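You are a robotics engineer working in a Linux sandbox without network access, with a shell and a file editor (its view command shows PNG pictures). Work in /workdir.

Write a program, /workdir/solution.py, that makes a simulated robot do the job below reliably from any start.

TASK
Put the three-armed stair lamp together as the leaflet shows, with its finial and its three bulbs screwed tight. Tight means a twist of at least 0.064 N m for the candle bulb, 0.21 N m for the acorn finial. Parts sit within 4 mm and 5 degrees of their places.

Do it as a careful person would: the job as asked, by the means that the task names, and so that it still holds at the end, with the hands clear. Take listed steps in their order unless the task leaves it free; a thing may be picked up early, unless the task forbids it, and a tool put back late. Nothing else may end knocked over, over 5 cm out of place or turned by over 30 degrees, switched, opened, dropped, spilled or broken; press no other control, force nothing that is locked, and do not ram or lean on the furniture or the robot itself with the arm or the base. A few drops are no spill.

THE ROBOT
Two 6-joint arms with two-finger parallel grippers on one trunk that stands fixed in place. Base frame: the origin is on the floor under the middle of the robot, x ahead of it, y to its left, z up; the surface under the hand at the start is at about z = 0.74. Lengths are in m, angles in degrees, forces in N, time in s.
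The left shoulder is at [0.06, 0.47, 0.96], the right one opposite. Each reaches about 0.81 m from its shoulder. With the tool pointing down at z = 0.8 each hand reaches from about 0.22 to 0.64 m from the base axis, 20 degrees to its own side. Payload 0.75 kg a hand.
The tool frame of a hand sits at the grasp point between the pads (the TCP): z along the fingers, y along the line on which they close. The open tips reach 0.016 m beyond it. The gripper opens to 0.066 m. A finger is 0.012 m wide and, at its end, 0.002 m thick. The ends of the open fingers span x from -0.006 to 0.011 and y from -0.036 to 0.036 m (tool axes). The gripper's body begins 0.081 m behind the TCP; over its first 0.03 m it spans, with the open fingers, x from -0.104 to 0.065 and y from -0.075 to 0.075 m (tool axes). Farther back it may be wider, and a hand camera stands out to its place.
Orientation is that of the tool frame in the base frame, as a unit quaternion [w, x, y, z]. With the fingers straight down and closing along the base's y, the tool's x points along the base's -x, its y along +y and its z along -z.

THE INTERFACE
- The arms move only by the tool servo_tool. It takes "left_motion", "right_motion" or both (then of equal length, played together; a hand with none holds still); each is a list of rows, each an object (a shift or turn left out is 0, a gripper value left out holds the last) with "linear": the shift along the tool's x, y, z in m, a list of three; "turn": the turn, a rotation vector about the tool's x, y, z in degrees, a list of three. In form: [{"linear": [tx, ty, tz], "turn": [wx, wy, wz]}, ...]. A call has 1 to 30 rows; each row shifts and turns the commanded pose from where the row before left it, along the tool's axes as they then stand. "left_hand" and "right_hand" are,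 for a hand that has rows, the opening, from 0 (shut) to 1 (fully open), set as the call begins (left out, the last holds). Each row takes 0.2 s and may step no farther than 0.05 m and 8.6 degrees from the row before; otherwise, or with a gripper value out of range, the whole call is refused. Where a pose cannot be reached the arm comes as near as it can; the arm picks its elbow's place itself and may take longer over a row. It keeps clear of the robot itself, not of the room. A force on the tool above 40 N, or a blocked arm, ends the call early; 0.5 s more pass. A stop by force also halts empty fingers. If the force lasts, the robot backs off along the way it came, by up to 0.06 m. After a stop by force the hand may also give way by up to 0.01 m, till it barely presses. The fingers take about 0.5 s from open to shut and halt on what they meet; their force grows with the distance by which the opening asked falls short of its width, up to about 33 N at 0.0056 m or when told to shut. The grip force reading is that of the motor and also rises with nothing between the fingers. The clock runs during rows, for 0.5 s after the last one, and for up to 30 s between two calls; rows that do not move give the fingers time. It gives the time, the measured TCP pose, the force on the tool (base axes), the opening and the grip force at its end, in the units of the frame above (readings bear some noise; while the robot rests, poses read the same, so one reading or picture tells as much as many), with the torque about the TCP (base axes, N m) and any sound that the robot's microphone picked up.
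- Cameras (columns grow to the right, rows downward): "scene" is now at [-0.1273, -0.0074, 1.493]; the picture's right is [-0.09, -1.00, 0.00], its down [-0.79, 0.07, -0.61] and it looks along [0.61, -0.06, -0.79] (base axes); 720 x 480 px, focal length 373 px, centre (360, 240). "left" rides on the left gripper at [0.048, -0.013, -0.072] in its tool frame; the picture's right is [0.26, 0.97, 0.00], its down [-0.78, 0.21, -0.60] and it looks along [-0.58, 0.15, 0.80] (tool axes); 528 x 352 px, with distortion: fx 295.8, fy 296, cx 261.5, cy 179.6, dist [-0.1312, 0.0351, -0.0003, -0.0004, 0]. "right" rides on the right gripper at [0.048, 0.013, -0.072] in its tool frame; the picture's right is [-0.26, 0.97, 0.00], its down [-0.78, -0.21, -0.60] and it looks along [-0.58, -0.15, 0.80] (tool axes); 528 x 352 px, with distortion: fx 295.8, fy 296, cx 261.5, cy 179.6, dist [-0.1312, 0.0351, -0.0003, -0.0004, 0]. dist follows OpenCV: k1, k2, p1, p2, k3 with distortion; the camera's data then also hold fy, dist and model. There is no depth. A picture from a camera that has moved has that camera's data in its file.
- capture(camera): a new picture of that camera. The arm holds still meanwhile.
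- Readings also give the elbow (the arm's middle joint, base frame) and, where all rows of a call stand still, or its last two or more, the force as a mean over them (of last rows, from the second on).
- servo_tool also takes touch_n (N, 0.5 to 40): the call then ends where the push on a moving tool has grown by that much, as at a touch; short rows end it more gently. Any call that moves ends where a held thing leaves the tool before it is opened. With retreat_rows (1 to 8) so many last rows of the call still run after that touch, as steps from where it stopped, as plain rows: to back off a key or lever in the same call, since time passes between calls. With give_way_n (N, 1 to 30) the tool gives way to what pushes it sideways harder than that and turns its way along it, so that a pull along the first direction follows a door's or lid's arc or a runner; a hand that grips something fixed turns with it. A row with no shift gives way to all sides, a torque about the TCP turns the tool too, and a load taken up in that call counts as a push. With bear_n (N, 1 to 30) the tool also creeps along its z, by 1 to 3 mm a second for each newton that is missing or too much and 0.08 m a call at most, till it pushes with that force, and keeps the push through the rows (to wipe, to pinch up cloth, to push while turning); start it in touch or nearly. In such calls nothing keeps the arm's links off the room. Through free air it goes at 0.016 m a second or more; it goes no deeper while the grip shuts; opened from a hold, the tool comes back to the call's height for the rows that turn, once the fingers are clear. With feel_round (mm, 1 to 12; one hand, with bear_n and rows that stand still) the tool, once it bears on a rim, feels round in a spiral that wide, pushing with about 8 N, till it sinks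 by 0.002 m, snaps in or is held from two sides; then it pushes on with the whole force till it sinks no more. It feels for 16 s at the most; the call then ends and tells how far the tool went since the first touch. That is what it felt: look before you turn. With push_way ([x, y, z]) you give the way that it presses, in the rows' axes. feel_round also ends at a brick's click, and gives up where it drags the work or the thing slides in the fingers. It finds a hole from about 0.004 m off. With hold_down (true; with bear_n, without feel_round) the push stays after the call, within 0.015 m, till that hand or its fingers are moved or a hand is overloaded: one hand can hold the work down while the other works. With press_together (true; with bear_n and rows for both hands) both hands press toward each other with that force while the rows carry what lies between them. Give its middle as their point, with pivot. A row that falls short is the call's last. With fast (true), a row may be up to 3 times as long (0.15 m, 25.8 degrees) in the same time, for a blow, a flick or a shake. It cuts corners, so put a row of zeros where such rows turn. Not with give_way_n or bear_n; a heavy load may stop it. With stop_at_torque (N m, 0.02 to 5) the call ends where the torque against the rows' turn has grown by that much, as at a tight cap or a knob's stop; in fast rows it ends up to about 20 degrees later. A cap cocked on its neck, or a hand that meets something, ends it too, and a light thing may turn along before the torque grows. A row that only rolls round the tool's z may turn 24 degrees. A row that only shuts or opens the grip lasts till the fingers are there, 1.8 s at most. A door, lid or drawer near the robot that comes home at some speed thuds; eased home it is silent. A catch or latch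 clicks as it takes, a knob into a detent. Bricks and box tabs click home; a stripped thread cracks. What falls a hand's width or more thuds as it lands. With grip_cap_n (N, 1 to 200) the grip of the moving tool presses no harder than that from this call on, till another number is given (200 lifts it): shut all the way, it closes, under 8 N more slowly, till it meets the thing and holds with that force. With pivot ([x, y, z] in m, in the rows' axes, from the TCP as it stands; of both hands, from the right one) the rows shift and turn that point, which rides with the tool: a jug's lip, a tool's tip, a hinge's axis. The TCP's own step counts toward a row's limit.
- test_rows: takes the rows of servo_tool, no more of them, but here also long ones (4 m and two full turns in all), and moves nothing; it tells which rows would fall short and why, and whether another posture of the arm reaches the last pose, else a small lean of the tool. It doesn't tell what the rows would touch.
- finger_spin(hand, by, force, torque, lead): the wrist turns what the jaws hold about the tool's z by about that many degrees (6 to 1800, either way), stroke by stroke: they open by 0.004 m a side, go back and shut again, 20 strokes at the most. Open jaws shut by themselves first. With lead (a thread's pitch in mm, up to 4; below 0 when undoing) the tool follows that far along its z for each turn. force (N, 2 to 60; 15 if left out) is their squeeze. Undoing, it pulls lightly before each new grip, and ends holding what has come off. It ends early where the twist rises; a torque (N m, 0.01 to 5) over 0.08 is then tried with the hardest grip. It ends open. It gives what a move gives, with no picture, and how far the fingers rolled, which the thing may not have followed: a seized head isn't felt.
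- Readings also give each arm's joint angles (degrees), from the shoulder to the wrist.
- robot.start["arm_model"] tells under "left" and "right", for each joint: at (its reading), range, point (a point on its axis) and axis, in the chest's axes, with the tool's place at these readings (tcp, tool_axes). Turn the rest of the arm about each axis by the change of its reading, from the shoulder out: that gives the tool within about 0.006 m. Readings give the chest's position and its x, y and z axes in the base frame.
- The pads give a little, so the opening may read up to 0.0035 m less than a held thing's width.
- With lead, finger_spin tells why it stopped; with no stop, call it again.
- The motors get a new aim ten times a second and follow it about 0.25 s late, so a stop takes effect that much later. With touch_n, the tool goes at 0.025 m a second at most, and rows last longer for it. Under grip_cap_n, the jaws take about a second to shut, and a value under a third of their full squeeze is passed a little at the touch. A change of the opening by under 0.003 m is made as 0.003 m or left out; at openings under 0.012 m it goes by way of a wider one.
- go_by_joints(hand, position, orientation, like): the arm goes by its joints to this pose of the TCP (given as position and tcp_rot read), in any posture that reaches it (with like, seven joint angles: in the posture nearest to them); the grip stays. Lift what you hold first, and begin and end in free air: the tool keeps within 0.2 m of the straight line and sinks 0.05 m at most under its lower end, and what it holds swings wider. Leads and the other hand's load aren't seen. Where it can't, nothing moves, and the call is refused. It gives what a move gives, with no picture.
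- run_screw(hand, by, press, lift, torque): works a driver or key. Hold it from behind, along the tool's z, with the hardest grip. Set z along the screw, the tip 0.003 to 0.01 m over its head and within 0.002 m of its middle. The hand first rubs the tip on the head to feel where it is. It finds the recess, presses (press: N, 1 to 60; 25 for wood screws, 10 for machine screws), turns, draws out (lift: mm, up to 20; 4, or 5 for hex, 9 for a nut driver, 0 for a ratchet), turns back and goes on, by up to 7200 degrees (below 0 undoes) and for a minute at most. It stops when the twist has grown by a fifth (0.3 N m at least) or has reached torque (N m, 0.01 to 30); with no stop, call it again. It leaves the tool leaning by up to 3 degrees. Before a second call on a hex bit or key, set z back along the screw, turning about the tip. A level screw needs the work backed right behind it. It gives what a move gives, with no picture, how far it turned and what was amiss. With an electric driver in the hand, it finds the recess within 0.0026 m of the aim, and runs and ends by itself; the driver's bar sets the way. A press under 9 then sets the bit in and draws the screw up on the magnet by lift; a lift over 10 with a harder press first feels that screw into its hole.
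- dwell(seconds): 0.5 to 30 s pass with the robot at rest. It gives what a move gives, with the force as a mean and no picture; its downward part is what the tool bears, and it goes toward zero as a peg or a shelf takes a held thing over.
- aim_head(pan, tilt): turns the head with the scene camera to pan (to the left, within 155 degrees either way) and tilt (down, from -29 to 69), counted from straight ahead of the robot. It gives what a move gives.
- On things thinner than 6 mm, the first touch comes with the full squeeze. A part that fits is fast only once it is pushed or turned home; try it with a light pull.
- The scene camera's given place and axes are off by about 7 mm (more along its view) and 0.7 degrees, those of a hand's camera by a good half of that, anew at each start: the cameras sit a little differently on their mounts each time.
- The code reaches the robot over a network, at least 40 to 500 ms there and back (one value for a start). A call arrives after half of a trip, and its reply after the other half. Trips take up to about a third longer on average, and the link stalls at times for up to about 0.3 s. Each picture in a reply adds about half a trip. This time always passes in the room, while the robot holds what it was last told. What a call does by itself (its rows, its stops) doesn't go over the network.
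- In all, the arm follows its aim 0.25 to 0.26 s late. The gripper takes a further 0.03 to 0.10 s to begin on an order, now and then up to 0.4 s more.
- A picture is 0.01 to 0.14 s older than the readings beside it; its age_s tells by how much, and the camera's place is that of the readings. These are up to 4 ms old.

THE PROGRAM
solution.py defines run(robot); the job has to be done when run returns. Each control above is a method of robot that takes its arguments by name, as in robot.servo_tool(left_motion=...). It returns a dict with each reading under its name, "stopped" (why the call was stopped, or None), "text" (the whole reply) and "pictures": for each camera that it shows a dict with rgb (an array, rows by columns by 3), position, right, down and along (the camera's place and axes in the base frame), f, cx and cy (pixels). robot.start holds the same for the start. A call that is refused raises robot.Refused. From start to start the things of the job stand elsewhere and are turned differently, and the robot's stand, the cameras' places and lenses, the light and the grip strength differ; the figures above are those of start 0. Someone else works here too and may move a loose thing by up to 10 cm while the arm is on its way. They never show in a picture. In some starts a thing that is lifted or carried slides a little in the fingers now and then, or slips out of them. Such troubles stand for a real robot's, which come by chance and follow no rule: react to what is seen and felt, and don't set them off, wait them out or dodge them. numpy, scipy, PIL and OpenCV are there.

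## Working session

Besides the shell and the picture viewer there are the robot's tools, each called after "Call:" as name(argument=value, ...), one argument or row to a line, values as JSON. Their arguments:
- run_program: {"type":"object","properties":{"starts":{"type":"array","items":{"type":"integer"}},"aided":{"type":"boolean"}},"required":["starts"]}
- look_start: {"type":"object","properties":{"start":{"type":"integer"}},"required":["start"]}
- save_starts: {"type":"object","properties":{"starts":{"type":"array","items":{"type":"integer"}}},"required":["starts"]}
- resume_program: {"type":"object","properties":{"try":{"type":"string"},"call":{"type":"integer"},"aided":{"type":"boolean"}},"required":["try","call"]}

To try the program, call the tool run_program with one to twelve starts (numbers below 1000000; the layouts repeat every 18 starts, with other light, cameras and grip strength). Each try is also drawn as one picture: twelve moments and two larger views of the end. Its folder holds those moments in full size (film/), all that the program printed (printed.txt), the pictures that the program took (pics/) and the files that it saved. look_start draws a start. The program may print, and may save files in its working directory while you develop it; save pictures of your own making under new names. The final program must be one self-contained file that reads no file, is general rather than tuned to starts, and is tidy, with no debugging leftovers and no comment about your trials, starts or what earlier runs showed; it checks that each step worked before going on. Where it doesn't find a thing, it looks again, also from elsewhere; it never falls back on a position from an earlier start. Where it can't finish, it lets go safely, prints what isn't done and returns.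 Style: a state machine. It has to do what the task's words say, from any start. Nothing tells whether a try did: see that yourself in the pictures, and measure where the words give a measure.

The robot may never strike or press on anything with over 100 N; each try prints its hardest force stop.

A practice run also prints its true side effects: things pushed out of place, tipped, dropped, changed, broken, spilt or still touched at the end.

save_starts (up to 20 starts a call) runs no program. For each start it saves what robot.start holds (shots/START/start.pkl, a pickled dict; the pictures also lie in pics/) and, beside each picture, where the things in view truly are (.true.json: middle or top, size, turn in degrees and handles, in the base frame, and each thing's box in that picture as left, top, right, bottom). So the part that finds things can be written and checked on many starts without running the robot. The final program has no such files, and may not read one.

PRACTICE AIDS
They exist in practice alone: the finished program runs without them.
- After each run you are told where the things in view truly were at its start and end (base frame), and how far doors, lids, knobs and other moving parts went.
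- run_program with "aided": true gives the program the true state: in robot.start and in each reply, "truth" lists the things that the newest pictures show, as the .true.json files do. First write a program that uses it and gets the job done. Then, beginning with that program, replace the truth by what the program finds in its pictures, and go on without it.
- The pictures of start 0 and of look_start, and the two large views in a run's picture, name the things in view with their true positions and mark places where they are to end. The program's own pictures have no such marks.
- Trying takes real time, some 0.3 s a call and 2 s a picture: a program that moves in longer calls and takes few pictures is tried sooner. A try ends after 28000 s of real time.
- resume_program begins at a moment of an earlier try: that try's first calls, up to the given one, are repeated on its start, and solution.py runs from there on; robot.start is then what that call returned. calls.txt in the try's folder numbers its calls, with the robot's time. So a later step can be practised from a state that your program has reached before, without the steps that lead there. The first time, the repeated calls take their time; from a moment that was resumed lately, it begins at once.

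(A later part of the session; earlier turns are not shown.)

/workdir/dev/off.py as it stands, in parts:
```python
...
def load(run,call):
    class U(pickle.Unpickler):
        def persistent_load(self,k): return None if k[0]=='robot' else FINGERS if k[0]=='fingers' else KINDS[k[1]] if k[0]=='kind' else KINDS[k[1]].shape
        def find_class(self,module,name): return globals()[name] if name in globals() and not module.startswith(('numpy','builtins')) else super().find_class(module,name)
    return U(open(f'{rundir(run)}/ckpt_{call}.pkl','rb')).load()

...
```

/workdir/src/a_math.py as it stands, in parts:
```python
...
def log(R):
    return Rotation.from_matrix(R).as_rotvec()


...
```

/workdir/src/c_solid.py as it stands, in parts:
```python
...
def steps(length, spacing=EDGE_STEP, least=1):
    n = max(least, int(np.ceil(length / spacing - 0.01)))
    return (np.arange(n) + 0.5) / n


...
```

```bash
cd /workdir && python3 dev/lg.py 024_start74 407 475 -f | grep -v "fit \(leaflet\|shade\|bulb\|arm\|column\|finial\)" | cut -c1-200 | head -90
```

```text
407   fit foot#3 s0.84 n362 [ 0.2 -0.2  0.4  0.5  0.3 -0.9] sig [0.2 0.2 0.2 1.  1.  0.8]
407 STATE choose_job
407 STATE take
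407 take cover 10 left pitch -15.0 yaw 0.0 cost 0.07 [ 12.01  22.18 124.79   1.06  46.99   7.4 ]
413   fit cover#10 s0.89 n277 [-0.  -0.1  0.   0.4  0.   0.6] sig [ 0.1  0.1 20.   0.3  0.3  0.4]
415   fit cover#10 s0.89 n289 [ 0.   0.   0.   0.4 -0.   0.4] sig [ 0.1  0.1 20.   0.3  0.3  0.3]
416 settled [-0.23  0.05 -0.17 -0.33  0.43  0.48]
417 grip 22.6 25.0
419   fit cover#10 s0.83 n230 [ 0.2  0.1 -0.   0.2  0.1  1.3] sig [ 2.   1.2 20.1  0.6  0.4  0.5]
419 in hand [-0.04  0.05 -0.11  0.05  0.03  1.11] sag [-0.08  1.09  0.6   0.13 -0.13 -0.4 ]
419 STATE set_down
419 put cover on foot [340.79  85.53 827.89] cost 0.55 [51.26 39.67 70.29  6.89 81.03 36.37]
424   fit foot#3 s0.76 n49 [-0.  -0.  -0.1  0.7 -0.   0. ] sig [0.1 0.1 0.1 0.5 0.4 0.6]
424   fit cover#10 s0.81 n233 [ 0.1 -0.  -0.  -0.2 -0.1  0.6] sig [ 0.6  1.1 20.1  0.3  0.2  0.4]
424   seen [  1.56  -2.69 122.12] virtual [  1.42  -2.12 122.88] tilt [0.16 0.23 0.46] F [ 0.53 -7.38 -0.6 ] e 0.9
426   fit foot#3 s0.74 n47 [-0.   0.  -1.8  0.5  0.   0. ] sig [0.1 0.1 0.1 0.4 0.4 0.5]
426   fit cover#10 s0.83 n232 [ 0.  -0.   0.  -0.1 -0.   0.5] sig [ 0.4  0.6 20.1  0.2  0.2  0.3]
426   seen [  1.4  -0.3 113.6] virtual [  1.15  -0.04 113.98] tilt [-0.12  0.02  0.12] F [ 0.43 -6.47 -0.8 ] e 0.8
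430   hover [ -0.01   0.21 102.29] virtual [ -0.08   0.25 102.29] tilt [-0.3  -0.25 -0.32] F [-0.73 -0.71 -1.5 ] e 0.4
431   pressed [-0.03  0.1  97.67] virtual [-0.06  0.03 96.7 ] tilt [-0.38 -0.35 -0.25] F [-0.34 -2.8  -1.  ] e 0.3
432   fit foot#3 s0.71 n60 [-0.  -0.  -0.2  0.2  0.2 -0. ] sig [0.1 0.1 0.1 0.4 0.4 0.5]
432   fit cover#10 s0.82 n232 [-0.  -0.1  0.  -0.1 -0.   0.3] sig [ 0.8  2.  20.1  0.4  0.3  0.3]
432   seen [-0.08 -0.08 97.67] virtual [-0.07  0.03 96.87] tilt [-0.44 -0.38 -0.27] F [-0.34 -2.8  -1.  ] e 0.3
433   pressed [-0.   -0.65 93.41] virtual [-0.05  0.03 90.67] tilt [-0.64 -0.59 -0.21] F [-0.63 -1.99 -0.9 ] e 0.4
434   pressed [ 0.11 -0.41 87.7 ] virtual [-0.05  0.03 86.41] tilt [-0.67 -0.67 -0.08] F [ 1.36 -2.62 -0.3 ] e 0.7
435   pressed [ 0.18 -0.53 87.25] virtual [-0.05  0.03 80.69] tilt [-0.84 -0.85 -0.18] F [-0.03 -2.52  7.5 ] e 2.0
436   wiggled [-0.09 -0.51 87.21] virtual [-0.03  0.04 83.24] tilt [-0.33 -0.62  0.12] F [ 1.04 -3.98 -1.2 ] e 0.5
437   fit foot#3 s0.76 n72 [ 0.  -0.   0.   0.2  0.  -0.1] sig [0.1 0.1 0.1 0.4 0.3 0.5]
437   fit cover#10 s0.83 n230 [ 0.1 -0.   0.  -0.1 -0.   0.2] sig [ 0.5  1.1 20.1  0.3  0.2  0.3]
437   seen [-0.15 -0.71 86.86] virtual [ 0.03  0.19 83.25] tilt [-0.28 -0.63  0.16] F [ 1.04 -3.98 -1.2 ] e 0.5
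438   pressed [ 0.   -0.07 87.3 ] virtual [-0.04  0.02 79.86] tilt [-0.37 -0.78  0.21] F [-0.13  1.05 -2.4 ] e 0.7
439   wiggled [ 0.35 -0.38 88.41] virtual [-0.03  0.04 83.29] tilt [-0.28 -0.65  0.06] F [-0.62 -3.21 -0.9 ] e 0.4
440   fit foot#3 s0.77 n73 [ 0.  -0.  -0.   0.2  0.1 -0.1] sig [0.1 0.1 0.1 0.3 0.3 0.4]
440   fit cover#10 s0.82 n230 [ 0.   0.1 -0.  -0.1 -0.   0.2] sig [ 0.5  1.1 20.1  0.2  0.2  0.3]
440   seen [ 0.22 -0.67 88.49] virtual [-0.16  0.05 83.35] tilt [-0.3  -0.57  0.1 ] F [-0.62 -3.21 -0.9 ] e 0.4
441   pressed [ 0.22 -0.37 88.47] virtual [-0.04  0.01 81.54] tilt [-0.27 -0.59  0.05] F [-0.05 -2.02 -0.1 ] e 0.2
442   wiggled [ 0.23 -0.39 88.2 ] virtual [-0.02  0.04 84.46] tilt [-0.14 -0.39  0.13] F [ 0.89 -4.37 -0.4 ] e 0.5
443   fit foot#3 s0.80 n72 [ 0.  -0.  -0.  -0.   0.1 -0. ] sig [0.1 0.1 0.1 0.3 0.2 0.4]
443   fit cover#10 s0.82 n228 [-0.   0.  -0.  -0.  -0.   0.2] sig [ 0.5  1.1 20.1  0.2  0.2  0.3]
443   seen [ 0.11 -0.59 88.19] virtual [ 0.04 -0.03 84.5 ] tilt [-0.18 -0.41  0.14] F [ 0.89 -4.37 -0.4 ] e 0.5
444   fit foot#3 s0.78 n71 [-0.  -0.   0.   0.   0.1  0. ] sig [0.1 0.1 0.1 0.2 0.2 0.3]
444   fit cover#10 s0.82 n228 [ 0.   0.   0.  -0.  -0.   0.2] sig [ 0.5  1.1 20.1  0.2  0.2  0.3]
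444   seen [ 0.08 -0.59 88.11] virtual [ 0.06 -0.06 84.5 ] tilt [-0.17 -0.43  0.14] F [ 0.89 -4.37 -0.4 ] e 0.5
444 STATE let_go
449   fit foot#3 s0.84 n82 [0.  0.  0.1 0.1 0.2 0. ] sig [0.2 0.1 0.2 0.9 0.9 0.7]
449   fit cover#10 s0.65 n239 [ -2.1   7.4  -0.2  -6.   -3.2 -23.7] sig [ 1.5  1.6 20.2  1.5  1.5  1.6]
449 released True [-8.52  0.32 64.74] 7.26 []
449 TROUBLE the cover does not sit in its place
449 STATE recover
450 STATE choose_job
450 STATE take
450 take cover 10 left pitch 22.5 yaw 330.0 cost 0.21 [55.48 15.02 99.26 -0.8  45.19 13.05]
454   fit foot#3 s0.77 n63 [ 0.  -0.  -0.  -0.4  0.   0.2] sig [0.2 0.2 0.2 1.1 1.1 1. ]
454   fit cover#10 s0.18 n225 [ 2.3 -0.6 -1.  -0.8 -7.4 -0.2] sig [ 2.6  1.1 20.9  0.4  0.4  1.3]
454 TROUBLE the cover is not where it was
454 STATE recover
455 STATE choose_job
455 STATE inspect
458   fit foot#3 s0.55 n225 [-0.   0.  -0.6 -0.8 -0.6 -0.3] sig [0.2 0.2 0.2 1.2 1.1 0.9]
458   fit cover#10 s0.18 n237 [ 0.1  0.6 -0.1  0.3 -2.   0.1] sig [ 2.6  1.1 20.9  0.4  0.5  1.3]
458 find cover 10 0.14 [341.07  85.35 842.36]
458 find cover 10 0.14 [341.07  85.35 842.36]
461   fit foot#3 s0.67 n222 [-0.1 -0.   0.7  0.7  0.2 -0.4] sig [0.2 0.2 0.2 1.1 1.2 0.9]
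461   fit cover#10 s0.17 n221 [-0.2 -0.2  0.  -0.   1.4  0.1] sig [ 2.6  1.1 20.9  0.5  0.4  1.3]
461 find cover 10 0.22 [341.31  85.82 842.07]
461 find cover 10 0.22 [341.36  85.83 842.04]
461 STATE survey
465   fit foot#3 s0.77 n129 [ 0.   0.  -0.2  2.1  0.8  0.1] sig [0.1 0.1 0.1 0.7 0.5 0.6]
465 find cover 10 0.59 [ 446.24 -213.86  753.97]
465 STATE choose_job
465 STATE inspect
469   fit foot#3 s0.88 n130 [-0.   0.  -0.1  0.3  0.2 -0.2] sig [0.1 0.1 0.2 0.8 0.5 0.7]
469 find cover 10 -0.98 [ 450.77 -209.77  753.95]
469 find cover 10 -0.98 [ 457.27 -209.63  753.9 ]
471   fit foot#3 s0.84 n169 [-0.   0.   0.1 -0.   0.8 -0.2] sig [0.1 0.1 0.1 0.7 0.4 0.6]
471 find cover 10 -0.91 [ 445.17 -210.46  754.  ]
471 find cover 10 -0.89 [ 446.99 -210.41  753.99]
471 STATE survey
475   fit foot#3 s0.77 n119 [ 0.   0.  -0.   2.1 -0.   0. ] sig [0.1 0.1 0.1 0.4 0.3 0.5]
475 find cover 10 0.39 [ 441.69 -176.89  754.  ]
475 STATE sweep
```

```bash
cd /workdir && rm -f tmp/a.png && python3 dev/ov.py 024_start74 "[444,449,454,458,461,465]" 3 1.0 2>&1 | tail -3; cat src/i_find.py; python3 - <<'E'
import pickle
L=pickle.load(open('/workdir/runs/024_start74/log.pkl','rb'))
for i in (444,449,454,458,461):
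    r=L['calls'][i-1][2]
    print(i,[(t.get('name'),t.get('middle') or t.get('top')) for t in r.get('truth',[]) if 'cover' in str(t.get('name'))])
E
```

```text
['444 left', '449 left', '454 left', '458 left', '461 left', '465 scene']


# ---------------------------------------------------------------- finding things

class Search:
    """Finds things in one view by trying their rests all over the table."""

    def __init__(self, world, view, but=()):
        self.world, self.view = world, view
        self.evidence = view.share - np.float32(0.45)
        self.evidence[..., WHITE] *= np.clip((view.signal[..., 0] - 0.45) / 0.3, 0.1, 1)  # a shade is dark inside
        self.evidence[(view.robot_depth < 9) | ~world.table_in(view)] = 0
        self.evidence[[0, -1]] = self.evidence[:, [0, -1]] = 0
        for thing in world.known(but):
            self.explain(thing)

    def explain(self, thing):
        """What a known thing covers speaks for no other; only holders and the leaflet leave room before them."""
        kind = thing.kind
        covered = np.any([self.view.covered_by(apply(thing.T, piece), 4 if kind.name == 'leaflet' else 1)[0]
                          for piece in kind.shape.pieces], 0)
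        if kind.material == WOOD:
            self.evidence[covered, BRASS] -= 0.6 * np.maximum(self.evidence[covered, WOOD], 0)
        self.evidence[covered, slice(None) if kind.is_part else kind.material] = -0.05

    def colour_score(self, kind, poses, offsets=np.zeros((1, 3))):
        """For each pose and each shift of it, how well the colours under the shape suit it."""
        points = apply(poses, kind.probes)[:, None] + offsets[:, None]
        return self.evidence[(*self.view.cells(self.view.pixels(points)), kind.probe_material)] @ kind.probe_weight

    def guesses(self, kind, centre, radius, count):
        """The poses, unlike each other, that suit the colours best."""
        step = np.clip(kind.shape.radius / 16, 2.5 * MM, 8 * MM)
        grid = np.mgrid[0.15:0.9:step, -0.8:0.8:step, 0:1].reshape(3, -1).T
        in_reach = np.hypot(grid[:, 0] - shoulder(1)[0], np.abs(grid[:, 1]) - shoulder(1)[1]) < 0.76
        grid = grid[(np.linalg.norm(grid[:, :2] - centre[:2], axis=1) < radius) & (in_reach | (not kind.is_part))]
        promising = cv2.dilate(np.ascontiguousarray(self.evidence[..., kind.material]), np.ones((3, 3))) > 0.05
        poses, scores = [], []
        for rest in kind.rests:
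            mark = apply(rest, kind.mark)
            heights = (10 * MM, 40 * MM, 70 * MM) if kind.name == 'shade' else (mark[2],)
            spots = grid[np.any([promising[self.view.cells(self.view.pixels(grid + (TABLE_Z + z) * UP))]
                                 for z in heights], 0)]
            for yaw in kind.yaws(rest) if len(spots) else ():
                T = shift(z=TABLE_Z) @ rz(yaw) @ shift(*-mark[:2]) @ rest
                score = self.colour_score(kind, T[None], spots)[0]
                for k in np.argsort(-score)[:200]:
                    poses.append(moved(T, spots[k]))
                    scores.append(score[k] + 0.1 * (len(kind.yaws(rest)) == 1))
        if not poses:
            return []
        poses, scores, chosen = np.array(poses), np.array(scores), []
        ends = kind.shape.radius * np.vstack([np.zeros(3), np.eye(3)[2 if kind.is_round else 0:]])
        ends = apply(poses, kind.shape.centre + ends)
        while len(chosen) < count and scores.max() > 0.03:
            best = np.argmax(scores)
            chosen.append(poses[best])
            scores[np.linalg.norm(ends - ends[best], axis=2).max(1) < min(0.6 * kind.shape.radius, 0.025)] = -1
        return chosen

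    def quality(self, kind, fit):
        """How well a fit is borne out by edges, by the colours inside it and by those around it; at most about 1."""
        if fit is None or fit.edges < Fit.LEAST_EDGES:
            return 0.0
        inside = self.colour_score(kind, fit.T[None])[0, 0]
        contrast = fit.contour.outline_score(fit.T, np.zeros((1, 6)), 2)[0]
        return 0.5 * fit.support + min(0.6 * inside, 3 * inside - 0.2) + 0.3 * contrast - 0.003 * fit.surprise

    def fit(self, thing, T):
        """The quality and the fit for a thing that rests near a pose."""
        kind, world, into, J = thing.kind, self.world, adjoint(inv(T)), self.view.camera.jacobian()
        root = into @ adjoint(shift(*apply(T, kind.shape.centre))) * kind.rest_error(kind.yaw_step / DEG / 2, 3)
        spread = root @ root.T + into @ J @ world.belief.P @ J.T @ into.T
        others = world.in_front_of(self.view, thing, T)
        fit = best_fit(self.view, kind.shape, T, spread, others, kind.is_round, world.rng)
        return self.quality(kind, fit), fit

    def best(self, thing, centre=np.zeros(2), radius=9.0, count=8):
        """The quality and the fit of the likeliest pose for a thing."""
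        kind, world = thing.kind, self.world
        likely = [T for T in [thing.T] + [place.T for place in free_places(world, thing)]
                  if norm(T[:2, 3] - centre[:2]) < radius and T[2, 3] > TABLE_Z - 5 * MM]
        mirages = [spot for name, spot in world.mirages if name == kind.name and self.view.camera is world.eye]
        fits = [self.fit(thing, T) for T in self.guesses(kind, centre, radius, count) + likely
                if all(norm(apply(T, kind.shape.centre) - spot) > 0.025 for spot in mirages)]
        return max(fits, key=lambda pair: pair[0], default=(0.0, None))

    def revise(self, thing):
        """Adopts another way of lying for a thing if this view clearly speaks for it; tells whether it did."""
        kept, (quality, fit) = self.fit(thing, thing.T)[0], self.best(thing, thing.middle, 0.04, 5)
        say('revise', thing.kind.name, kept, quality, fit and fit.T[:3, 2] @ thing.T[:3, 2])
        if quality < max(kept + 0.08, 0.55) or fit.T[:3, 2] @ thing.T[:3, 2] > 0.9:
            return False
        self.adopt(thing, fit)
        return True

    def find(self, thing, least, centre=np.zeros(2), radius=9.0):
        """Adopts the likeliest pose for a thing, if its quality is at least so high."""
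        quality, fit = self.best(thing, centre, radius)
        say('find', thing.kind.name, self.world.things.index(thing), quality, fit and apply(fit.T, thing.shape.centre) / MM)
        if quality > least:
            self.adopt(thing, fit)
        return thing.known

    def adopt(self, thing, fit):
        """Takes it that a thing lies on the table as fitted."""
        before = thing.T
        thing.put(fit.guess)
        error = thing.kind.rest_error(20, 20)
        thing.loosen(error[:3] / DEG, error[3:] / MM, thing.level_frame)
        thing.known, thing.checked, thing.done, thing.misses, thing.seat = True, False, False, 0, None
        self.world.learn(self.view, thing, fit)
        if thing.kind.name == 'foot':
            thing.local = min((thing.local @ T for T in SLOTS), key=lambda T: gap(T, before)[1])
        self.explain(thing)
444 [('hub cover', None)]
449 [('hub cover', None)]
454 [('hub cover', None)]
458 [('hub cover', None)]
461 [('hub cover', None)]
```

View /workdir/tmp/a.png

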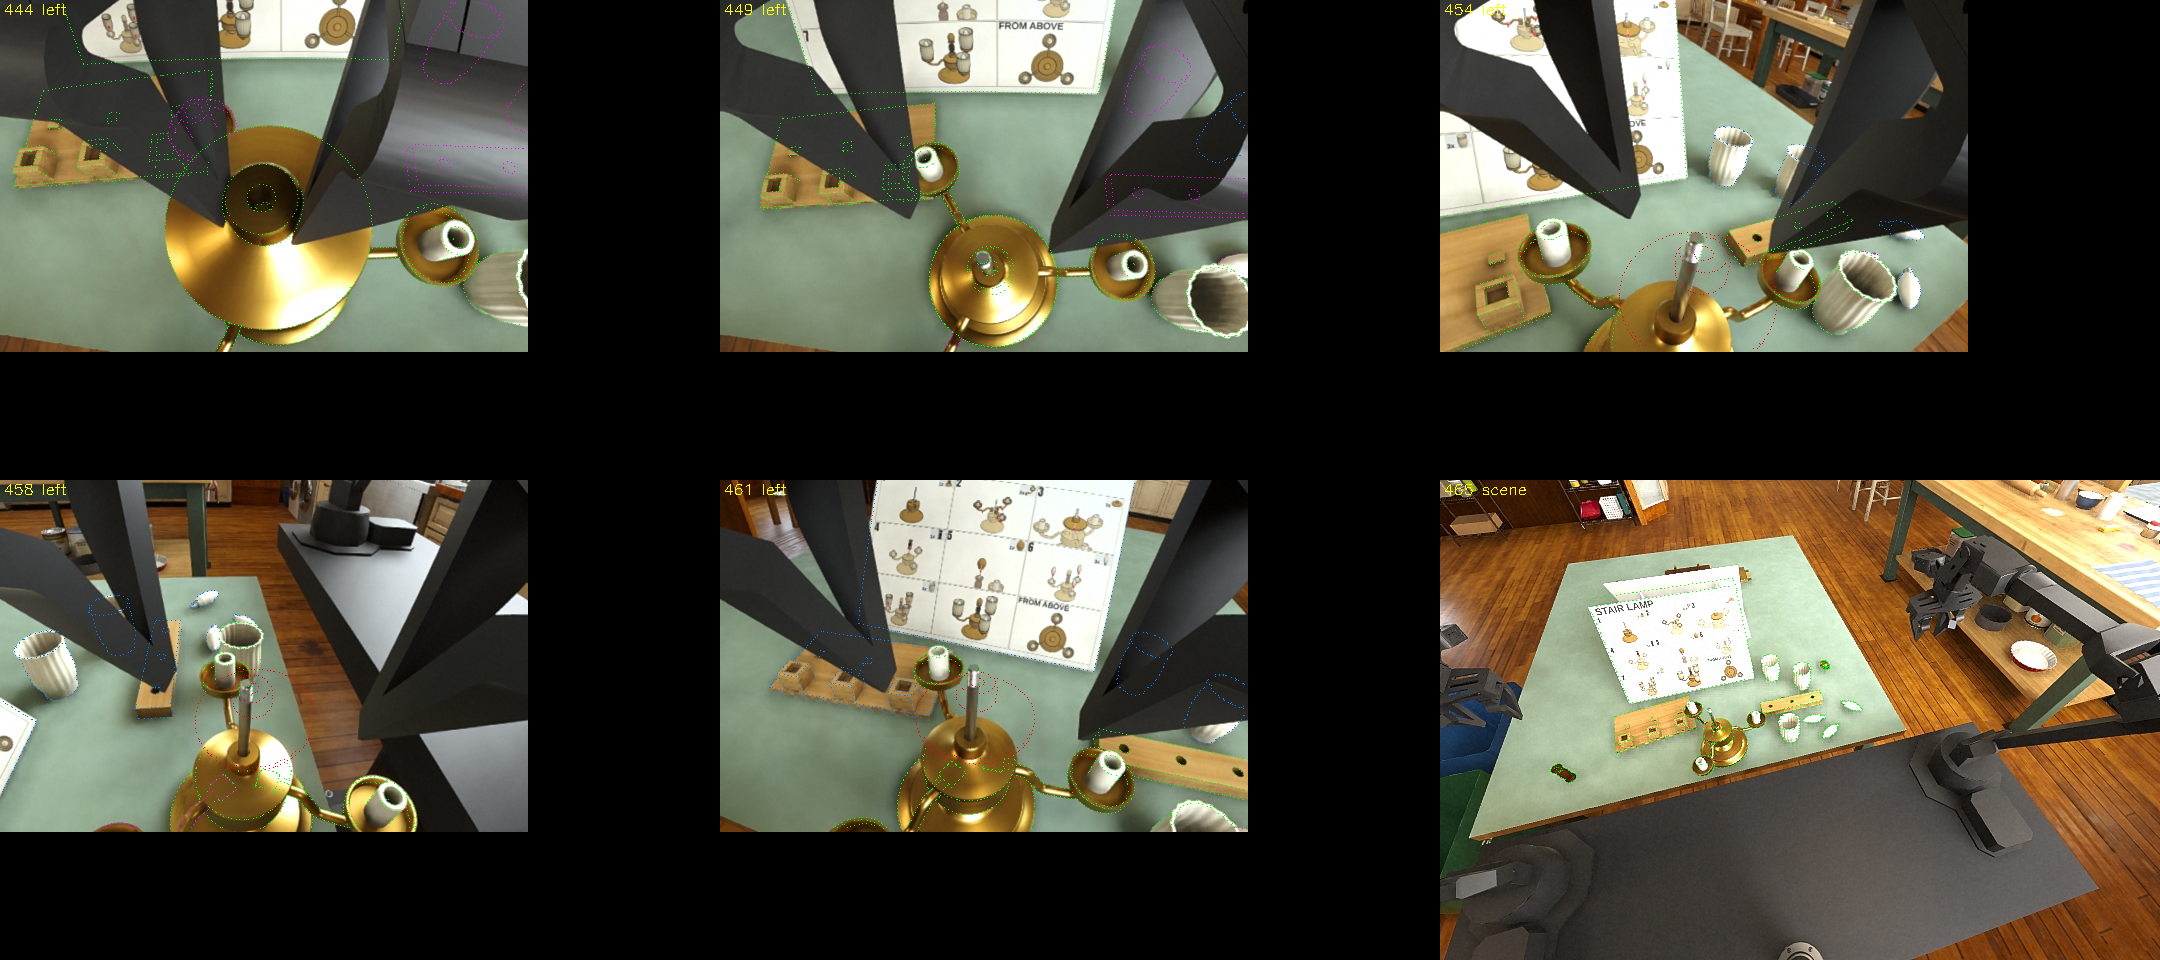

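```bash
cd /workdir && python3 - <<'E'
import pickle
L=pickle.load(open('/workdir/runs/024_start74/log.pkl','rb'))
for i in (444,449,454,458,461,465,475):
    r=L['calls'][i-1][2]
    print(i,[t for t in r.get('truth',[]) if 'cover' in str(t.get('name'))])
E
```

```text
444 [{'name': 'hub cover', 'centre': [0.342, 0.083, 0.929], 'size': [0.078, 0.078, 0.028], 'yaw': -36.0, 'tilt': 0, 'foot_top_z': [0.915, 0.943]}]
449 [{'name': 'hub cover', 'centre': [0.342, 0.084, 0.842], 'size': [0.078, 0.078, 0.028], 'yaw': -36.0, 'tilt': 0, 'foot_top_z': [0.828, 0.856]}]
454 [{'name': 'hub cover', 'centre': [0.342, 0.084, 0.842], 'size': [0.078, 0.078, 0.028], 'yaw': -36.0, 'tilt': 0, 'foot_top_z': [0.828, 0.856]}]
458 [{'name': 'hub cover', 'centre': [0.342, 0.084, 0.842], 'size': [0.078, 0.078, 0.028], 'yaw': -36.0, 'tilt': 0, 'foot_top_z': [0.828, 0.856]}]
461 [{'name': 'hub cover', 'centre': [0.342, 0.084, 0.842], 'size': [0.078, 0.078, 0.028], 'yaw': -36.0, 'tilt': 0, 'foot_top_z': [0.828, 0.856]}]
465 [{'name': 'hub cover', 'centre': [0.342, 0.084, 0.842], 'size': [0.078, 0.078, 0.028], 'yaw': -36.0, 'tilt': 0, 'foot_top_z': [0.828, 0.856]}]
475 [{'name': 'hub cover', 'centre': [0.342, 0.084, 0.842], 'size': [0.078, 0.078, 0.028], 'yaw': -36.0, 'tilt': 0, 'foot_top_z': [0.828, 0.856]}]
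```

```bash
cd /workdir && python3 dev/lg.py 024_start74 430 446 -c | grep ">" | cut -c1-220; cat src/g_hand.py
```

```text
430 > servo_tool left rows3 {} t690 p[342.9  79.6 957.2] F[-0.2 -1.  -1.5] M[0.01 0.03 0.02] w22.6 g26 
431 > servo_tool left rows5 {} t691 p[342.9  79.6 952.6] F[ 1.3 -2.5 -1. ] M[0.   0.05 0.02] w22.6 g26 
432 > capture left
433 > servo_tool left rows5 {} t694 p[343.3  79.1 948.2] F[ 0.6 -2.  -0.9] M[0.04 0.09 0.03] w22.6 g26 
434 > servo_tool left rows4 {} t695 p[343.2  79.5 942.5] F[ 2.6 -1.4 -0.3] M[0.03 0.04 0.05] w22.6 g26 
435 > servo_tool left rows5 {} t697 p[343.3  79.5 942.1] F[ 1.4 -2.1  7.5] M[0.17 0.1  0.05] w22.6 g26 
436 > servo_tool left rows25 {} t703 p[343.1  79.1 942.1] F[ 3.1 -2.7 -1.2] M[0.02 0.06 0.02] w22.6 g26 
437 > capture left
438 > servo_tool left rows4 {} t705 p[342.9  79.4 942.2] F[-0.7  0.8 -2.4] M[ 0.   -0.02  0.04] w22.6 g26 
439 > servo_tool left rows25 {} t711 p[343.4  79.3 943.3] F[ 1.3 -3.  -0.9] M[ 0.04  0.03 -0.01] w22.6 g26 
440 > capture left
441 > servo_tool left rows3 {} t713 p[343.4  79.3 943.3] F[ 1.1 -1.7 -0.1] M[0.06 0.07 0.04] w22.6 g26 
442 > servo_tool left rows25 {} t718 p[343.5  79.2 943. ] F[ 3.2 -3.1 -0.4] M[ 0.05  0.07 -0.07] w22.6 g26 
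443 > capture left
444 > capture left
445 > servo_tool left rows3 {} t721 p[342.7  79.9 943.4] F[-1.5  2.  -0.6] M[-0.04  0.   -0.02] w22.6 g26 
446 > servo_tool left rows3 {'left_hand': 0.42424242424242425, 'grip_cap_n': 200} t723 p[343.5  78.6 943.3] F[ 1.1 -1.1 -0.3] M[0.01 0.04 0.  ] w27.8 g0 


# ---------------------------------------------------------------- the hands

FRICTION = np.array([0.22, 0.47, 0.25, 0.12, 0.12, 0.18]) * DEG
SAG = np.array([0.0, 0.9, 0.5, 0.0, 0.1, 0.0]) * DEG
STIFFNESS = np.array([1.5, 5.5, 4.0, 1.2, 2.0, 0.25]) / DEG
FREE_TORQUE = np.array([1.0, 1.7, 2.0, 0.45, 1.6, 0.3])
PARKED = np.array([5, -25, 115, 0, 80, 0]) * DEG
STILL = {'linear': [0.0, 0.0, 0.0]}


def finger_section(z):
    """The limits x0, x1, y0, y1 of the finger on the +y side at depth z, y counted from its pad (mm)."""
    return np.array([-1.7, 8.2, -0.26, 1.32]) + (16 - z) / 56 * np.array([-19.4, 11.6, 5.16, 23.28])


def finger_balls():
    balls = [(x, 16, z, 14) for x in (-10, 5, 20) for z in (-53, -69)]
    for z in (15.2, 12, 8, 3, -3, -10, -18, -27, -38):
        x0, x1, y0, y1 = finger_section(z)
        r = (y1 - y0) / 2
        balls += [(x, y0 + r, z, r) for x in np.linspace(x0 + 0.8 * r, x1 - 0.8 * r, 3)]
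    return np.array(balls) * MM


FINGER_BALLS = finger_balls()
BODY_BALLS = MM * np.array([(x, y, -96, 17) for x in (-9, 9) for y in range(-63, 64, 21)]
                           + [(x, y, z, 19) for x in (-92, -68) for y in (-10, 10) for z in (-114, -138)]
                           + [(53, -13, -85, 19), (53, 13, -85, 19), (33, 0, -100, 20), (-40, 0, -125, 22),
                              (0, 0, -130, 33), (0, 0, -165, 33), (0, 0, -200, 38)])


def gripper_balls(opening):
    """Balls (x, y, z, radius) that cover the gripper, in the tool frame."""
    finger = FINGER_BALLS + (0, opening / 2, 0, 0)
    return np.vstack([BODY_BALLS, finger, finger * (1, -1, 1, 1)])


def limb_balls(frames):
    """Centres of seven balls along the forearm, from the elbow on, and of five along the upper arm."""
    return np.concatenate([apply(frames[2], np.outer(np.linspace(0, 0.26, 7), UP)),
                           apply(frames[1], np.outer(np.linspace(0.05, 0.3, 5), UP))], -2)


LIMB_RADII = np.r_[[0.04] * 5, [0.032] * 2, [0.045] * 5]


class Hand:
    """One arm: its readings, the errors in them, and the aim that its motors hold."""

    def __init__(self, belief, call, start, name):
        self.name, self.call = name, call
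        self.side = 1 if name == 'left' else -1
        self.base = Body(belief, np.eye(4))
        self.base.loosen(0.15, 2, shift(*shoulder(self.side)))
        self.offset = Angles(belief, (1.2, 1.5, 1.5, 3, 3, 3))
        self.play = Angles(belief, (0.08, 0.08, 0.1, 0.15, 0.15, 0.15))
        self.q = None
        self.read(start)
        self.given_mount = inv(links(self.side, self.q)[-1]) @ from_picture(start['pictures'][name])
        self.camera = Body(belief, self.given_mount, self)
        self.camera.loosen(0.35, 3.5, self.camera.T)
        self.fingers = Body(belief, np.eye(4), self)
        self.sag, self.slack, self.aim = SAG, np.zeros(6), self.q - SAG
        self.load = None

    # -- where it is

    def read(self, reply):
        self.opening = reply[self.name + '_grip_width']
        self.take_reading(np.delete(reply[self.name + '_joint angles'], 2) * DEG, 0.03 * DEG,
                          from_reading(reply[self.name + '_position'], reply[self.name + '_tcp_rot']))
        force = np.array(reply[self.name + '_contact_force'])
        moment = reply[self.name + '_moment'] + np.cross(reply[self.name + '_position'], force)
        self.twist = -links(self.side, self.q)[-1][:3, 2] @ reply[self.name + '_moment']
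        self.effort = np.abs(joint_twists(self.side, self.q).T @ np.r_[moment, force] / FREE_TORQUE).max()

    def read_picture(self, picture):
        self.take_reading(self.q, 0.3 * DEG, from_picture(picture) @ inv(self.given_mount))

    def take_reading(self, q, roughly, T):
        """Joint angles that agree best with the rounded angles q and the tool pose T."""
        F = links(self.side, q)[-1]
        scale = np.r_[[0.03 * DEG] * 3, [0.05 * MM] * 3]
        rows = np.vstack([adjoint(inv(F)) @ joint_twists(self.side, q) / scale[:, None], np.eye(6) / roughly])
        q = q + np.linalg.lstsq(rows, np.r_[untwist(inv(F) @ T) / scale, np.zeros(6)], rcond=None)[0]
        if self.q is not None:
            self.play.fade(np.exp(-norm((q - self.q) * (1, 1, 1, 0.5, 0.5, 0.3)) / (30 * DEG)))
        self.q = q

    def frames(self, q):
        return [self.base.T @ f for f in links(self.side, q + self.offset.value + self.play.value)]

    @property
    def T(self):
        return self.frames(self.q)[-1]

    def jacobian(self):
        J = self.base.jacobian()
        joints = adjoint(self.base.T) @ joint_twists(self.side, self.q + self.offset.value + self.play.value)
        J[:, self.offset.slot] = J[:, self.play.slot] = joints
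        return J

    def postures(self, T):
        """The joint readings at which the tool truly has these poses."""
        return postures(self.side, inv(self.base.T) @ T) - self.offset.value - self.play.value

    def posture_near(self, T, q):
        return nearest(self.postures(T), q)

    def balls(self):
        frames, gripper = self.frames(self.q), gripper_balls(self.opening)
        return np.vstack([apply(frames[-1], gripper[:, :3]), limb_balls(frames)]), np.r_[gripper[:, 3], LIMB_RADII]

    # -- moving

    @property
    def rest(self):
        """The posture in which the arm would stand if it touched nothing."""
        return self.aim + self.sag - self.slack

    def lead(self, q):
        """The aim that takes the joints to a posture against their sag and friction."""
        return q - self.sag + np.clip(self.slack + 25 * (q - self.rest), -FRICTION, FRICTION)

    def note_aim(self, aim):
        self.slack = np.clip(self.slack + aim - self.aim, -FRICTION, FRICTION)
        self.aim = aim

    def learn_sag(self):
        self.sag = np.clip(self.q + self.slack - self.aim, SAG - 3 * DEG, SAG + 3 * DEG)

    def arrive_freely(self):
        """After a move through free air the joints should bear no more than their friction."""
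        if self.effort > 2.2:
            raise Trouble(f'the {self.name} hand has run into something')
        self.learn_sag()

    def lose_aim(self):
        """After a stop the robot aims at where it stands."""
        self.slack, self.aim = np.zeros(6), self.q

    def jump(self, q):
        """Goes by the joints to a posture, through free air."""
        aim = self.lead(q)
        T = links(self.side, aim)[-1]
        try:
            reply = self.call('go_by_joints', hand=self.name, position=T[:3, 3].tolist(),
                              orientation=np.roll(Rotation.from_matrix(T[:3, :3]).as_quat(), 1).tolist(),
                              like=np.insert(aim / DEG, 2, 0).tolist())
            self.note_aim(aim)
        except Refusal:
            count = 2 + int(np.abs(aim - self.aim).sum() / (4 * DEG))
            reply = self.send([self.row_to(step) for step in np.linspace(self.aim, aim, count)[1:]] + [STILL])
        if reply['stopped'] or np.abs(self.q - q).max() > 6 * DEG:
            self.lose_aim()
            raise Trouble(f'the {self.name} arm did not get where it was sent: {reply["stopped"]}')
        self.arrive_freely()

    def row_to(self, aim):
        step = inv(links(self.side, self.aim)[-1]) @ links(self.side, aim)[-1]
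        self.note_aim(aim)
        return {'linear': step[:3, 3].round(7).tolist(), 'turn': (log(step[:3, :3]) / DEG).round(4).tolist()}

    def send(self, rows, **more):
        for first in range(0, len(rows), 30):
            try:
                reply = self.call('servo_tool', **{self.name + '_motion': rows[first:first + 30]}, **more)
                if reply['stopped']:
                    raise Trouble(f'the {self.name} hand was stopped: {reply["stopped"]}')
            except Trouble:
                self.lose_aim()
                raise
        return reply

    def give(self, point, force):
        """How far the joints have to be aimed beyond their posture for a point of the tool to push with a force."""
        return np.r_[np.cross(apply(self.T, point), force), force] @ joint_twists(self.side, self.q) / STIFFNESS

    def follow(self, poses, free=True, gives=0):
        """Takes the tool through poses that lie a row apart."""
        path = [self.rest]
        for T in poses:
            path.append(self.posture_near(T, path[-1]))
        if np.isnan(path).any() or np.abs(np.diff(path, axis=0)).max() > 25 * DEG:
            raise Trouble(f'the {self.name} arm cannot follow that path')
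        self.send([self.row_to(self.lead(q)) for q in np.array(path[1:]) + gives] + [STILL])
        if free:
            self.arrive_freely()

    def glide(self, goal, pace=20 * MM, free=True, point=(0, 0, 0)):
        """Turns the tool to a pose while a point of it goes along a straight line, at most pace per row."""
        start, goal = self.frames(self.rest)[-1] @ shift(*point), goal @ shift(*point)
        distance, angle = gap(start, goal)
        count = int(max(np.ceil(distance / pace), np.ceil(angle / min(5 * DEG, pace / 0.12)), 1))
        self.follow([blend(start, goal, (k + 1) / count) @ inv(shift(*point)) for k in range(count)], free)

    def slide(self, point, path, free=True):
        """Takes a point of the tool through nearby places without turning the aim, which would unsettle the wrist."""
        rows = []
        for goal in path:
            aimed, here = links(self.side, self.aim)[-1], apply(self.frames(self.rest)[-1], point)
            per_shift = np.linalg.solve(joint_twists(self.side, self.aim), np.eye(6)[:, 3:])
            moves = (adjoint(shift(*-here)) @ joint_twists(self.side, self.rest + self.offset.value))[3:]
            d = np.zeros(3)
            for _ in range(150):
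                wanted = self.slack + per_shift @ d
                turn = wanted - np.clip(wanted, -FRICTION, FRICTION)
                d = np.clip(d + 0.4 * (goal - here - moves @ turn), -18 * MM, 18 * MM)
            aim = nearest(postures(self.side, moved(aimed, d)), self.aim)
            if np.isnan(aim).any():
                break
            rows.append(self.row_to(aim))
        self.send(rows + [STILL, STILL])
        if len(rows) < len(path):
            raise Trouble(f'the {self.name} arm is at the end of its reach')
        if free:
            self.arrive_freely()

    def slide_to(self, point, goal, pace=4 * MM, free=True):
        here = apply(self.frames(self.rest)[-1], point)
        self.slide(point, np.linspace(here, goal, 2 + int(norm(goal - here) / pace))[1:], free)

    @property
    def unrolled(self):
        """The clockwise roll that takes the last joint to the middle of its range."""
        return self.side * self.aim[5]

    def roll(self, angle, sink=0.0, pace=23 * DEG, **more):
        """Turns the tool about its own axis, clockwise as seen from the wrist, while it sinks along it."""
        count, rows = 1 + int(abs(angle) / pace), []
        for _ in range(count):
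            T = links(self.side, self.aim)[-1] @ shift(z=sink / count) @ rz(angle / count)
            rows.append(self.row_to(nearest(postures(self.side, T), self.aim)))
        self.send(rows + [STILL], **more)

    def settle(self, goal, point=(0, 0, 0), within=0.6 * MM, tries=5):
        """Brings the tool to a pose, judged at a point of it."""
        for attempt in range(tries):
            off = apply(goal, point) - apply(self.T, point)
            if gap(self.T, goal)[1] > 1.0 * DEG * (1 + attempt / 4) or norm(off) > 6 * MM:
                self.glide(goal, 8 * MM)
            elif norm(off * (1, 1, 0.6)) > within:
                self.slide_to(point, apply(goal, point))

    def relax(self):
        """Takes the strain out of an arm that presses on something."""
        aim = self.q - self.sag
        self.send([self.row_to(self.aim + (aim - self.aim) / left) for left in (3, 2, 1)])
        self.slack = np.zeros(6)

    def set_opening(self, opening, squeeze=5):
        """Opens the fingers so wide, or, given 0, shuts them with so many newtons."""
        part = float(np.clip(opening / FULL_OPENING, 0, 1))
        self.send([STILL] * (3 if part else 7), **{self.name + '_hand': part}, grip_cap_n=200 if part else squeeze)
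```

```bash
cd /workdir && python3 - <<'E'
import pickle,numpy as np
np.set_printoptions(precision=2,suppress=True,linewidth=200)
L=pickle.load(open('/workdir/runs/024_start74/log.pkl','rb'))
for i in (433,434,435,436,438,439,441,442,445):
    n,kw,r=L['calls'][i-1]
    rows=kw['left_motion']
    lin=np.array([x['linear'] for x in rows])*1e3
    print(i,'sum',lin.sum(0), 'q',np.array(r['left_joint angles']), r['left_contact_force'], r['text'][:150].replace('\n',' | '))
    if i in(435,436,438,441): print(np.cumsum(lin,0)[:,2])
E
```

```text
433 sum [-1.49 -0.01  7.28] q [51.2 34.3  0.  61.6  6.9 94.2 38.3] [0.6, -2.0, -0.9] time: 693.7 | left_position: [0.3433, 0.0791, 0.9482] | left_tcp_rot: [-0.104, 0.11, 0.988, 0.019] | left_contact_force: [0.6, -2.0, -0.9] | left_mean force: 
434 sum [-1.02  0.    5.16] q [51.2 34.3  0.  62.6  6.9 93.  38.3] [2.6, -1.4, -0.3] time: 695.2 | left_position: [0.3432, 0.0795, 0.9425] | left_tcp_rot: [-0.103, 0.11, 0.988, 0.018] | left_contact_force: [2.6, -1.4, -0.3] | left_mean force: 
435 sum [-1.27 -0.01  6.34] q [51.2 34.1  0.  63.   6.9 92.6 38.1] [1.4, -2.1, 7.5] time: 696.9 | left_position: [0.3433, 0.0795, 0.9421] | left_tcp_rot: [-0.102, 0.111, 0.988, 0.017] | left_contact_force: [1.4, -2.1, 7.5] | left_mean force: 
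[2.35 4.47 6.34 6.34 6.34]
436 sum [ 4.39 -3.22 -9.84] q [51.3 34.6  0.  62.3  6.7 93.2 38.7] [3.1, -2.7, -1.2] time: 702.6 | left_position: [0.3431, 0.0791, 0.9421] | left_tcp_rot: [-0.104, 0.108, 0.989, 0.021] | left_contact_force: [3.1, -2.7, -1.2] | left_moment: [0.
[ -7.83 -12.17 -11.8   -6.57  -7.2   -7.32 -12.47 -12.16 -11.23 -10.78  -5.32  -5.3   -5.92  -6.04 -11.2  -10.89  -9.96  -9.51  -4.28  -4.44  -5.12  -5.21 -10.38  -9.84  -9.84]
438 sum [-0.98 -0.17  4.51] q [51.3 34.3  0.  62.8  6.7 92.9 38.7] [-0.7, 0.8, -2.4] time: 704.9 | left_position: [0.3429, 0.0794, 0.9422] | left_tcp_rot: [-0.102, 0.107, 0.989, 0.02] | left_contact_force: [-0.7, 0.8, -2.4] | left_mean force: 
[2.25 4.51 4.51 4.51]
439 sum [ 1.11  0.16 -4.66] q [51.3 34.5  0.  62.2  6.7 93.4 38.6] [1.3, -3.0, -0.9] time: 710.6 | left_position: [0.3434, 0.0793, 0.9433] | left_tcp_rot: [-0.103, 0.108, 0.989, 0.021] | left_contact_force: [1.3, -3.0, -0.9] | left_moment: [0.
441 sum [-3.22  3.04  2.27] q [51.3 34.5  0.  62.2  6.7 93.4 38.6] [1.1, -1.7, -0.1] time: 712.6 | left_position: [0.3434, 0.0793, 0.9433] | left_tcp_rot: [-0.103, 0.108, 0.989, 0.021] | left_contact_force: [1.1, -1.7, -0.1] | left_mean force:
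[2.27 2.27 2.27]
442 sum [ 3.6  -2.79 -3.49] q [51.3 34.7  0.  61.9  6.7 93.7 38.7] [3.2, -3.1, -0.4] time: 718.4 | left_position: [0.3435, 0.0792, 0.943] | left_tcp_rot: [-0.105, 0.107, 0.989, 0.022] | left_contact_force: [3.2, -3.1, -0.4] | left_moment: [0.0
445 sum [-1.56  0.96 -1.26] q [51.3 34.6  0.  62.   6.7 93.9 38.7] [-1.5, 2.0, -0.6] time: 721.3 | left_position: [0.3427, 0.0799, 0.9434] | left_tcp_rot: [-0.105, 0.107, 0.988, 0.023] | left_contact_force: [-1.5, 2.0, -0.6] | left_moment: [-0
```

```bash
cd /workdir && cat runs/024_start74/printed.txt | tail -8 | cut -c1-300; cat > dev/steps.py <<'E'
# steps.py RUN... KIND : heights while setting a kind of part in
import sys,pickle,glob,re
kind=sys.argv[-1]
for run in sys.argv[1:-1]:
  for d in sorted(glob.glob(f'/workdir/runs/{run}')):
    L=pickle.load(open(d+'/log.pkl','rb')); on=False; out=[]
    for n in L['notes']:
        if n[0]!='say': continue
        s=n[2].strip()
        if s.startswith('put '): on=s.startswith(f'put {kind} on') and 'None' not in s and 'holder' not in s; out.append(f'\n   {n[1]}:') if on else None
        m=re.match(r'(hover|pressed|wiggled|borne) \[\s*(\S+)\s+(\S+)\s+([-\d.]+)',s)
        if on and m: out.append({'hover':'h','pressed':'','wiggled':'w','borne':'b'}[m[1]]+f'{float(m[4]):.0f}')
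        if on and s.startswith('TROUBLE'): out.append('!!'+s[8:40])
        if on and s.startswith('released'): out.append('R'); on=False
    print(d[-11:],' '.join(out))
E
python3 dev/steps.py '024_*' cover | tr -d '\n' | sed 's/024_/\n/g'; echo;  python3 dev/steps.py '024_*' column | tr -d '\n' | sed 's/024_/\n/g'; echo; python3 dev/steps.py '024_*' finial | tr -d '\n' | sed 's/024_/\n/g'; echo; python3 dev/steps.py '024_*' bulb | tr -d '\n' | sed 's/024_/\n/g'; echo; python3 dev/steps.py '024_*' shade; python3 dev/steps.py '024_*' arm
```

```text
Setback: the cover does not sit in its place.
Setback: the cover is not where it was.
Setback: the cover is nowhere to be seen.
Not done: shade, shade, shade, cover, bulb, bulb, bulb, column, finial.

start72    365: h103 97 91 87 82 73 w71 62 w60 48 39 w37 25 16 w15 12 w8 3 1 R
start73    324: h103 97 90 84 77 65 51 38 25 10 3 1 1 R
start74    419: h102 98 93 88 87 w87 87 w88 88 w88 R
start75    360: h103 101 w96 87 87 w83 71 60 w56 45 w41 30 w26 15 w8 4 w2 1 R
start76    339: h103 97 91 88 w81 67 54 40 26 12 5 2 2 R
start77    640: h103 101 w91 78 68 w61 52 w44 32 w25 14 11 w2 1 R
start78    389: h103 95 89 86 w80 69 w64 51 39 27 16 11 6 1 1 R
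start79 
start80    324: h103 97 90 87 w82 72 w68 54 43 31 19 7 2 1 R

start72    417: h75 68 61 55 50 39 w34 20 9 5 w1 1 R
start73    364: h75 70 w65 57 51 37 24 10 3 1 1 R
start74 
start75    420: h75 66 57 48 32 17 2 1 R
start76    381: h75 73 w70 h74 68 59 52 42 w40 32 w31 22 w21 10 w9 8 w7 5 w3 2 2 R
start77    689: h75 74 w74 h77 73 w69 59 51 37 23 9 2 2 R
start78    434: h75 73 w69 65 61 59 w54 50 37 26 15 11 w6 1 1 R
start79 
start80    369: h74 71 w65 58 52 40 29 w23 10 3 1 1 R

start72    463: h15 12 w11 h18 11 w7 7 R
start73    405: h15 9 9 R
start74 
start75    496: h14 13 w9 9 R
start76    486: h15 14 w14 h16 14 w14 h14 14 w15 h14 13 w9 9 R
start77    748: h14 9 9 R
start78    481: h14 8 9 R
start79 
start80    414: h14 13 w13 h15 13 w13 h15 12 w9 9 R

start72    593: h16 13 w8 8 R    677: h17 13 w9 9 R    783: h17 11 8 R
start73    510: h14 8 8 R    590: h16 15 w15 h16 11 w8 8 R    717: h17 12 w8 7 R
start74 
start75    617: h15 8 8 R    702: h15 13 w13 h18 8 7 R    833: h17 10 8 R
start76    647: h16 11 w10 8 R    731: h16 11 8 R    807: h15 12 w10 10 R
start77    860: h16 10 8 R    933: h16 11 w8 8 R    1061: h16 10 8 R
start78    595: h17 11 9 9 R    676: h15 9 8 R    787: h16 10 8 R
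start79 
start80    567: h17 10 8 R    672: h16 14 w10 9 R    809: h16 11 8 R
024_start72 
   859: h10 2 -1 R 
   896: !!the arm is not where it was 
   900: h10 5 4 w5 4 w3 2 R 
   938: h10 7 w-1 -2 R
024_start73 
   793: h10 5 w-1 -4 R 
   839: h10 6 w1 -3 R 
   873: h9 8 w-1 -2 R
024_start74 
024_start75 
   911: h10 7 w7 h9 5 w-0 -2 R 
   976: h11 5 w5 h10 7 w5 h10 6 w2 -1 R 
   1046: h9 6 w5 h10 3 -3 R
024_start76 
   889: h9 6 w6 h10 6 w5 h10 7 w2 -2 R 
   966: h9 6 w5 h10 4 w4 h10 0 -4 R 
   1043: h10 7 w6 h9 8 w7 !!the right arm is at the end of i !!the shade cannot be set down as  
   1115: h7 6 w-0 -2 R
024_start77 
   1146: h9 3 -1 R 
   1186: h10 5 w6 h10 4 -2 R 
   1271: h9 7 w2 -1 R
024_start78 
   863: !!the arm is not where it was 
   867: !!the arm is not where it was 
   898: h9 7 w8 h9 7 w7 h9 6 w6 h11 6 w6 !!the shade does not find its way  
   967: !!no free way for the right hand 
   1001: h9 6 w7 h9 7 w7 h10 6 w6 h10 7 w6 !!the shade does not find its way  
   1073: h10 8 w6 h9 6 w6 h9 8 w6 h10 5 w1 -3 R 
   1165: h9 6 w3 -0 R 
   1203: h8 3 1 R
024_start79 
024_start80 
   888: h8 4 -1 R 
   923: h10 5 w-3 -3 R 
   990: h10 7 w7 h11 7 w6 h10 6 w6 h10 6 w5 !!the shade does not find its way  
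   1059: h9 6 w6 h10 7 w6 h10 6 w6 h9 3 -2 R
024_start72 
   153: h23 20 b18 b18 b12 12 w12 R 
   209: h24 20 b17 b15 b12 12 w12 R 
   263: h25 20 b19 b19 b22 h23 21 b21 b20 b22 h23 20 b20 b20 b11 10 w10 R
024_start73 
   155: h24 20 b20 b20 b12 12 w12 R 
   212: h24 21 b18 b18 b11 11 w11 R 
   266: h24 20 b19 b18 b11 11 w11 R
024_start74 
   199: h23 20 b18 b17 b12 12 w12 R 
   255: h24 20 b19 b16 b10 10 w10 R 
   335: h25 18 b22 b21 b21 h24 19 b23 b22 b21 h24 19 b19 b19 b14 11 w10 R
024_start75 
   125: h25 20 b18 b16 b11 10 w11 R 
   181: h23 20 b19 b18 b12 12 w11 R 
   237: h24 20 b21 b25 b22 h23 21 b26 b26 b22 h24 20 b22 b22 b22 h24 21 b22 b23 b23 !!the arm does not find its way in 
   305: h24 20 b19 b17 b13 13 w11 R
024_start76 
   182: h24 20 b19 b17 b12 11 w12 R 
   238: h24 20 b18 b16 b11 11 w11 R 
   289: h24 22 b20 b19 b10 11 w10 R
024_start77 
   191: h24 21 b18 b17 b11 11 w11 R 
   245: h23 20 b18 b17 b11 11 w11 R 
   356: h24 21 b25 b26 b24 h25 21 b28 b33 b26 h23 20 b23 b23 b23 h24 22 b22 b24 b23 !!the arm does not find its way in 
   418: h24 20 b24 b26 b23 h24 20 b20 b21 b23 h23 21 b24 b26 b23 h25 21 b26 b26 b23 !!the arm does not find its way in 
   514: h24 20 b22 b22 b23 h23 22 b25 b24 b23 h22 22 b25 b29 b23 h24 21 b21 b23 b23 !!the arm does not find its way in 
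   584: h23 21 b21 b20 b12 12 w12 R
024_start78 
   192: h24 20 b18 b17 b10 10 w11 R 
   247: h23 20 b17 b16 b10 10 w10 R 
   335: h24 21 b20 b20 b12 11 w9 R
024_start79 
   156: h25 20 b19 b19 b11 9 w9 R 
   206: h24 20 b19 b18 b11 11 w11 R 
   260: h25 18 b16 b15 b11 11 w11 R
024_start80 
   118: h23 20 b20 b17 b12 12 w12 R 
   172: h24 21 b20 b20 b13 12 w12 R 
   256: h25 19 b18 b16 b10 10 w10 R
```

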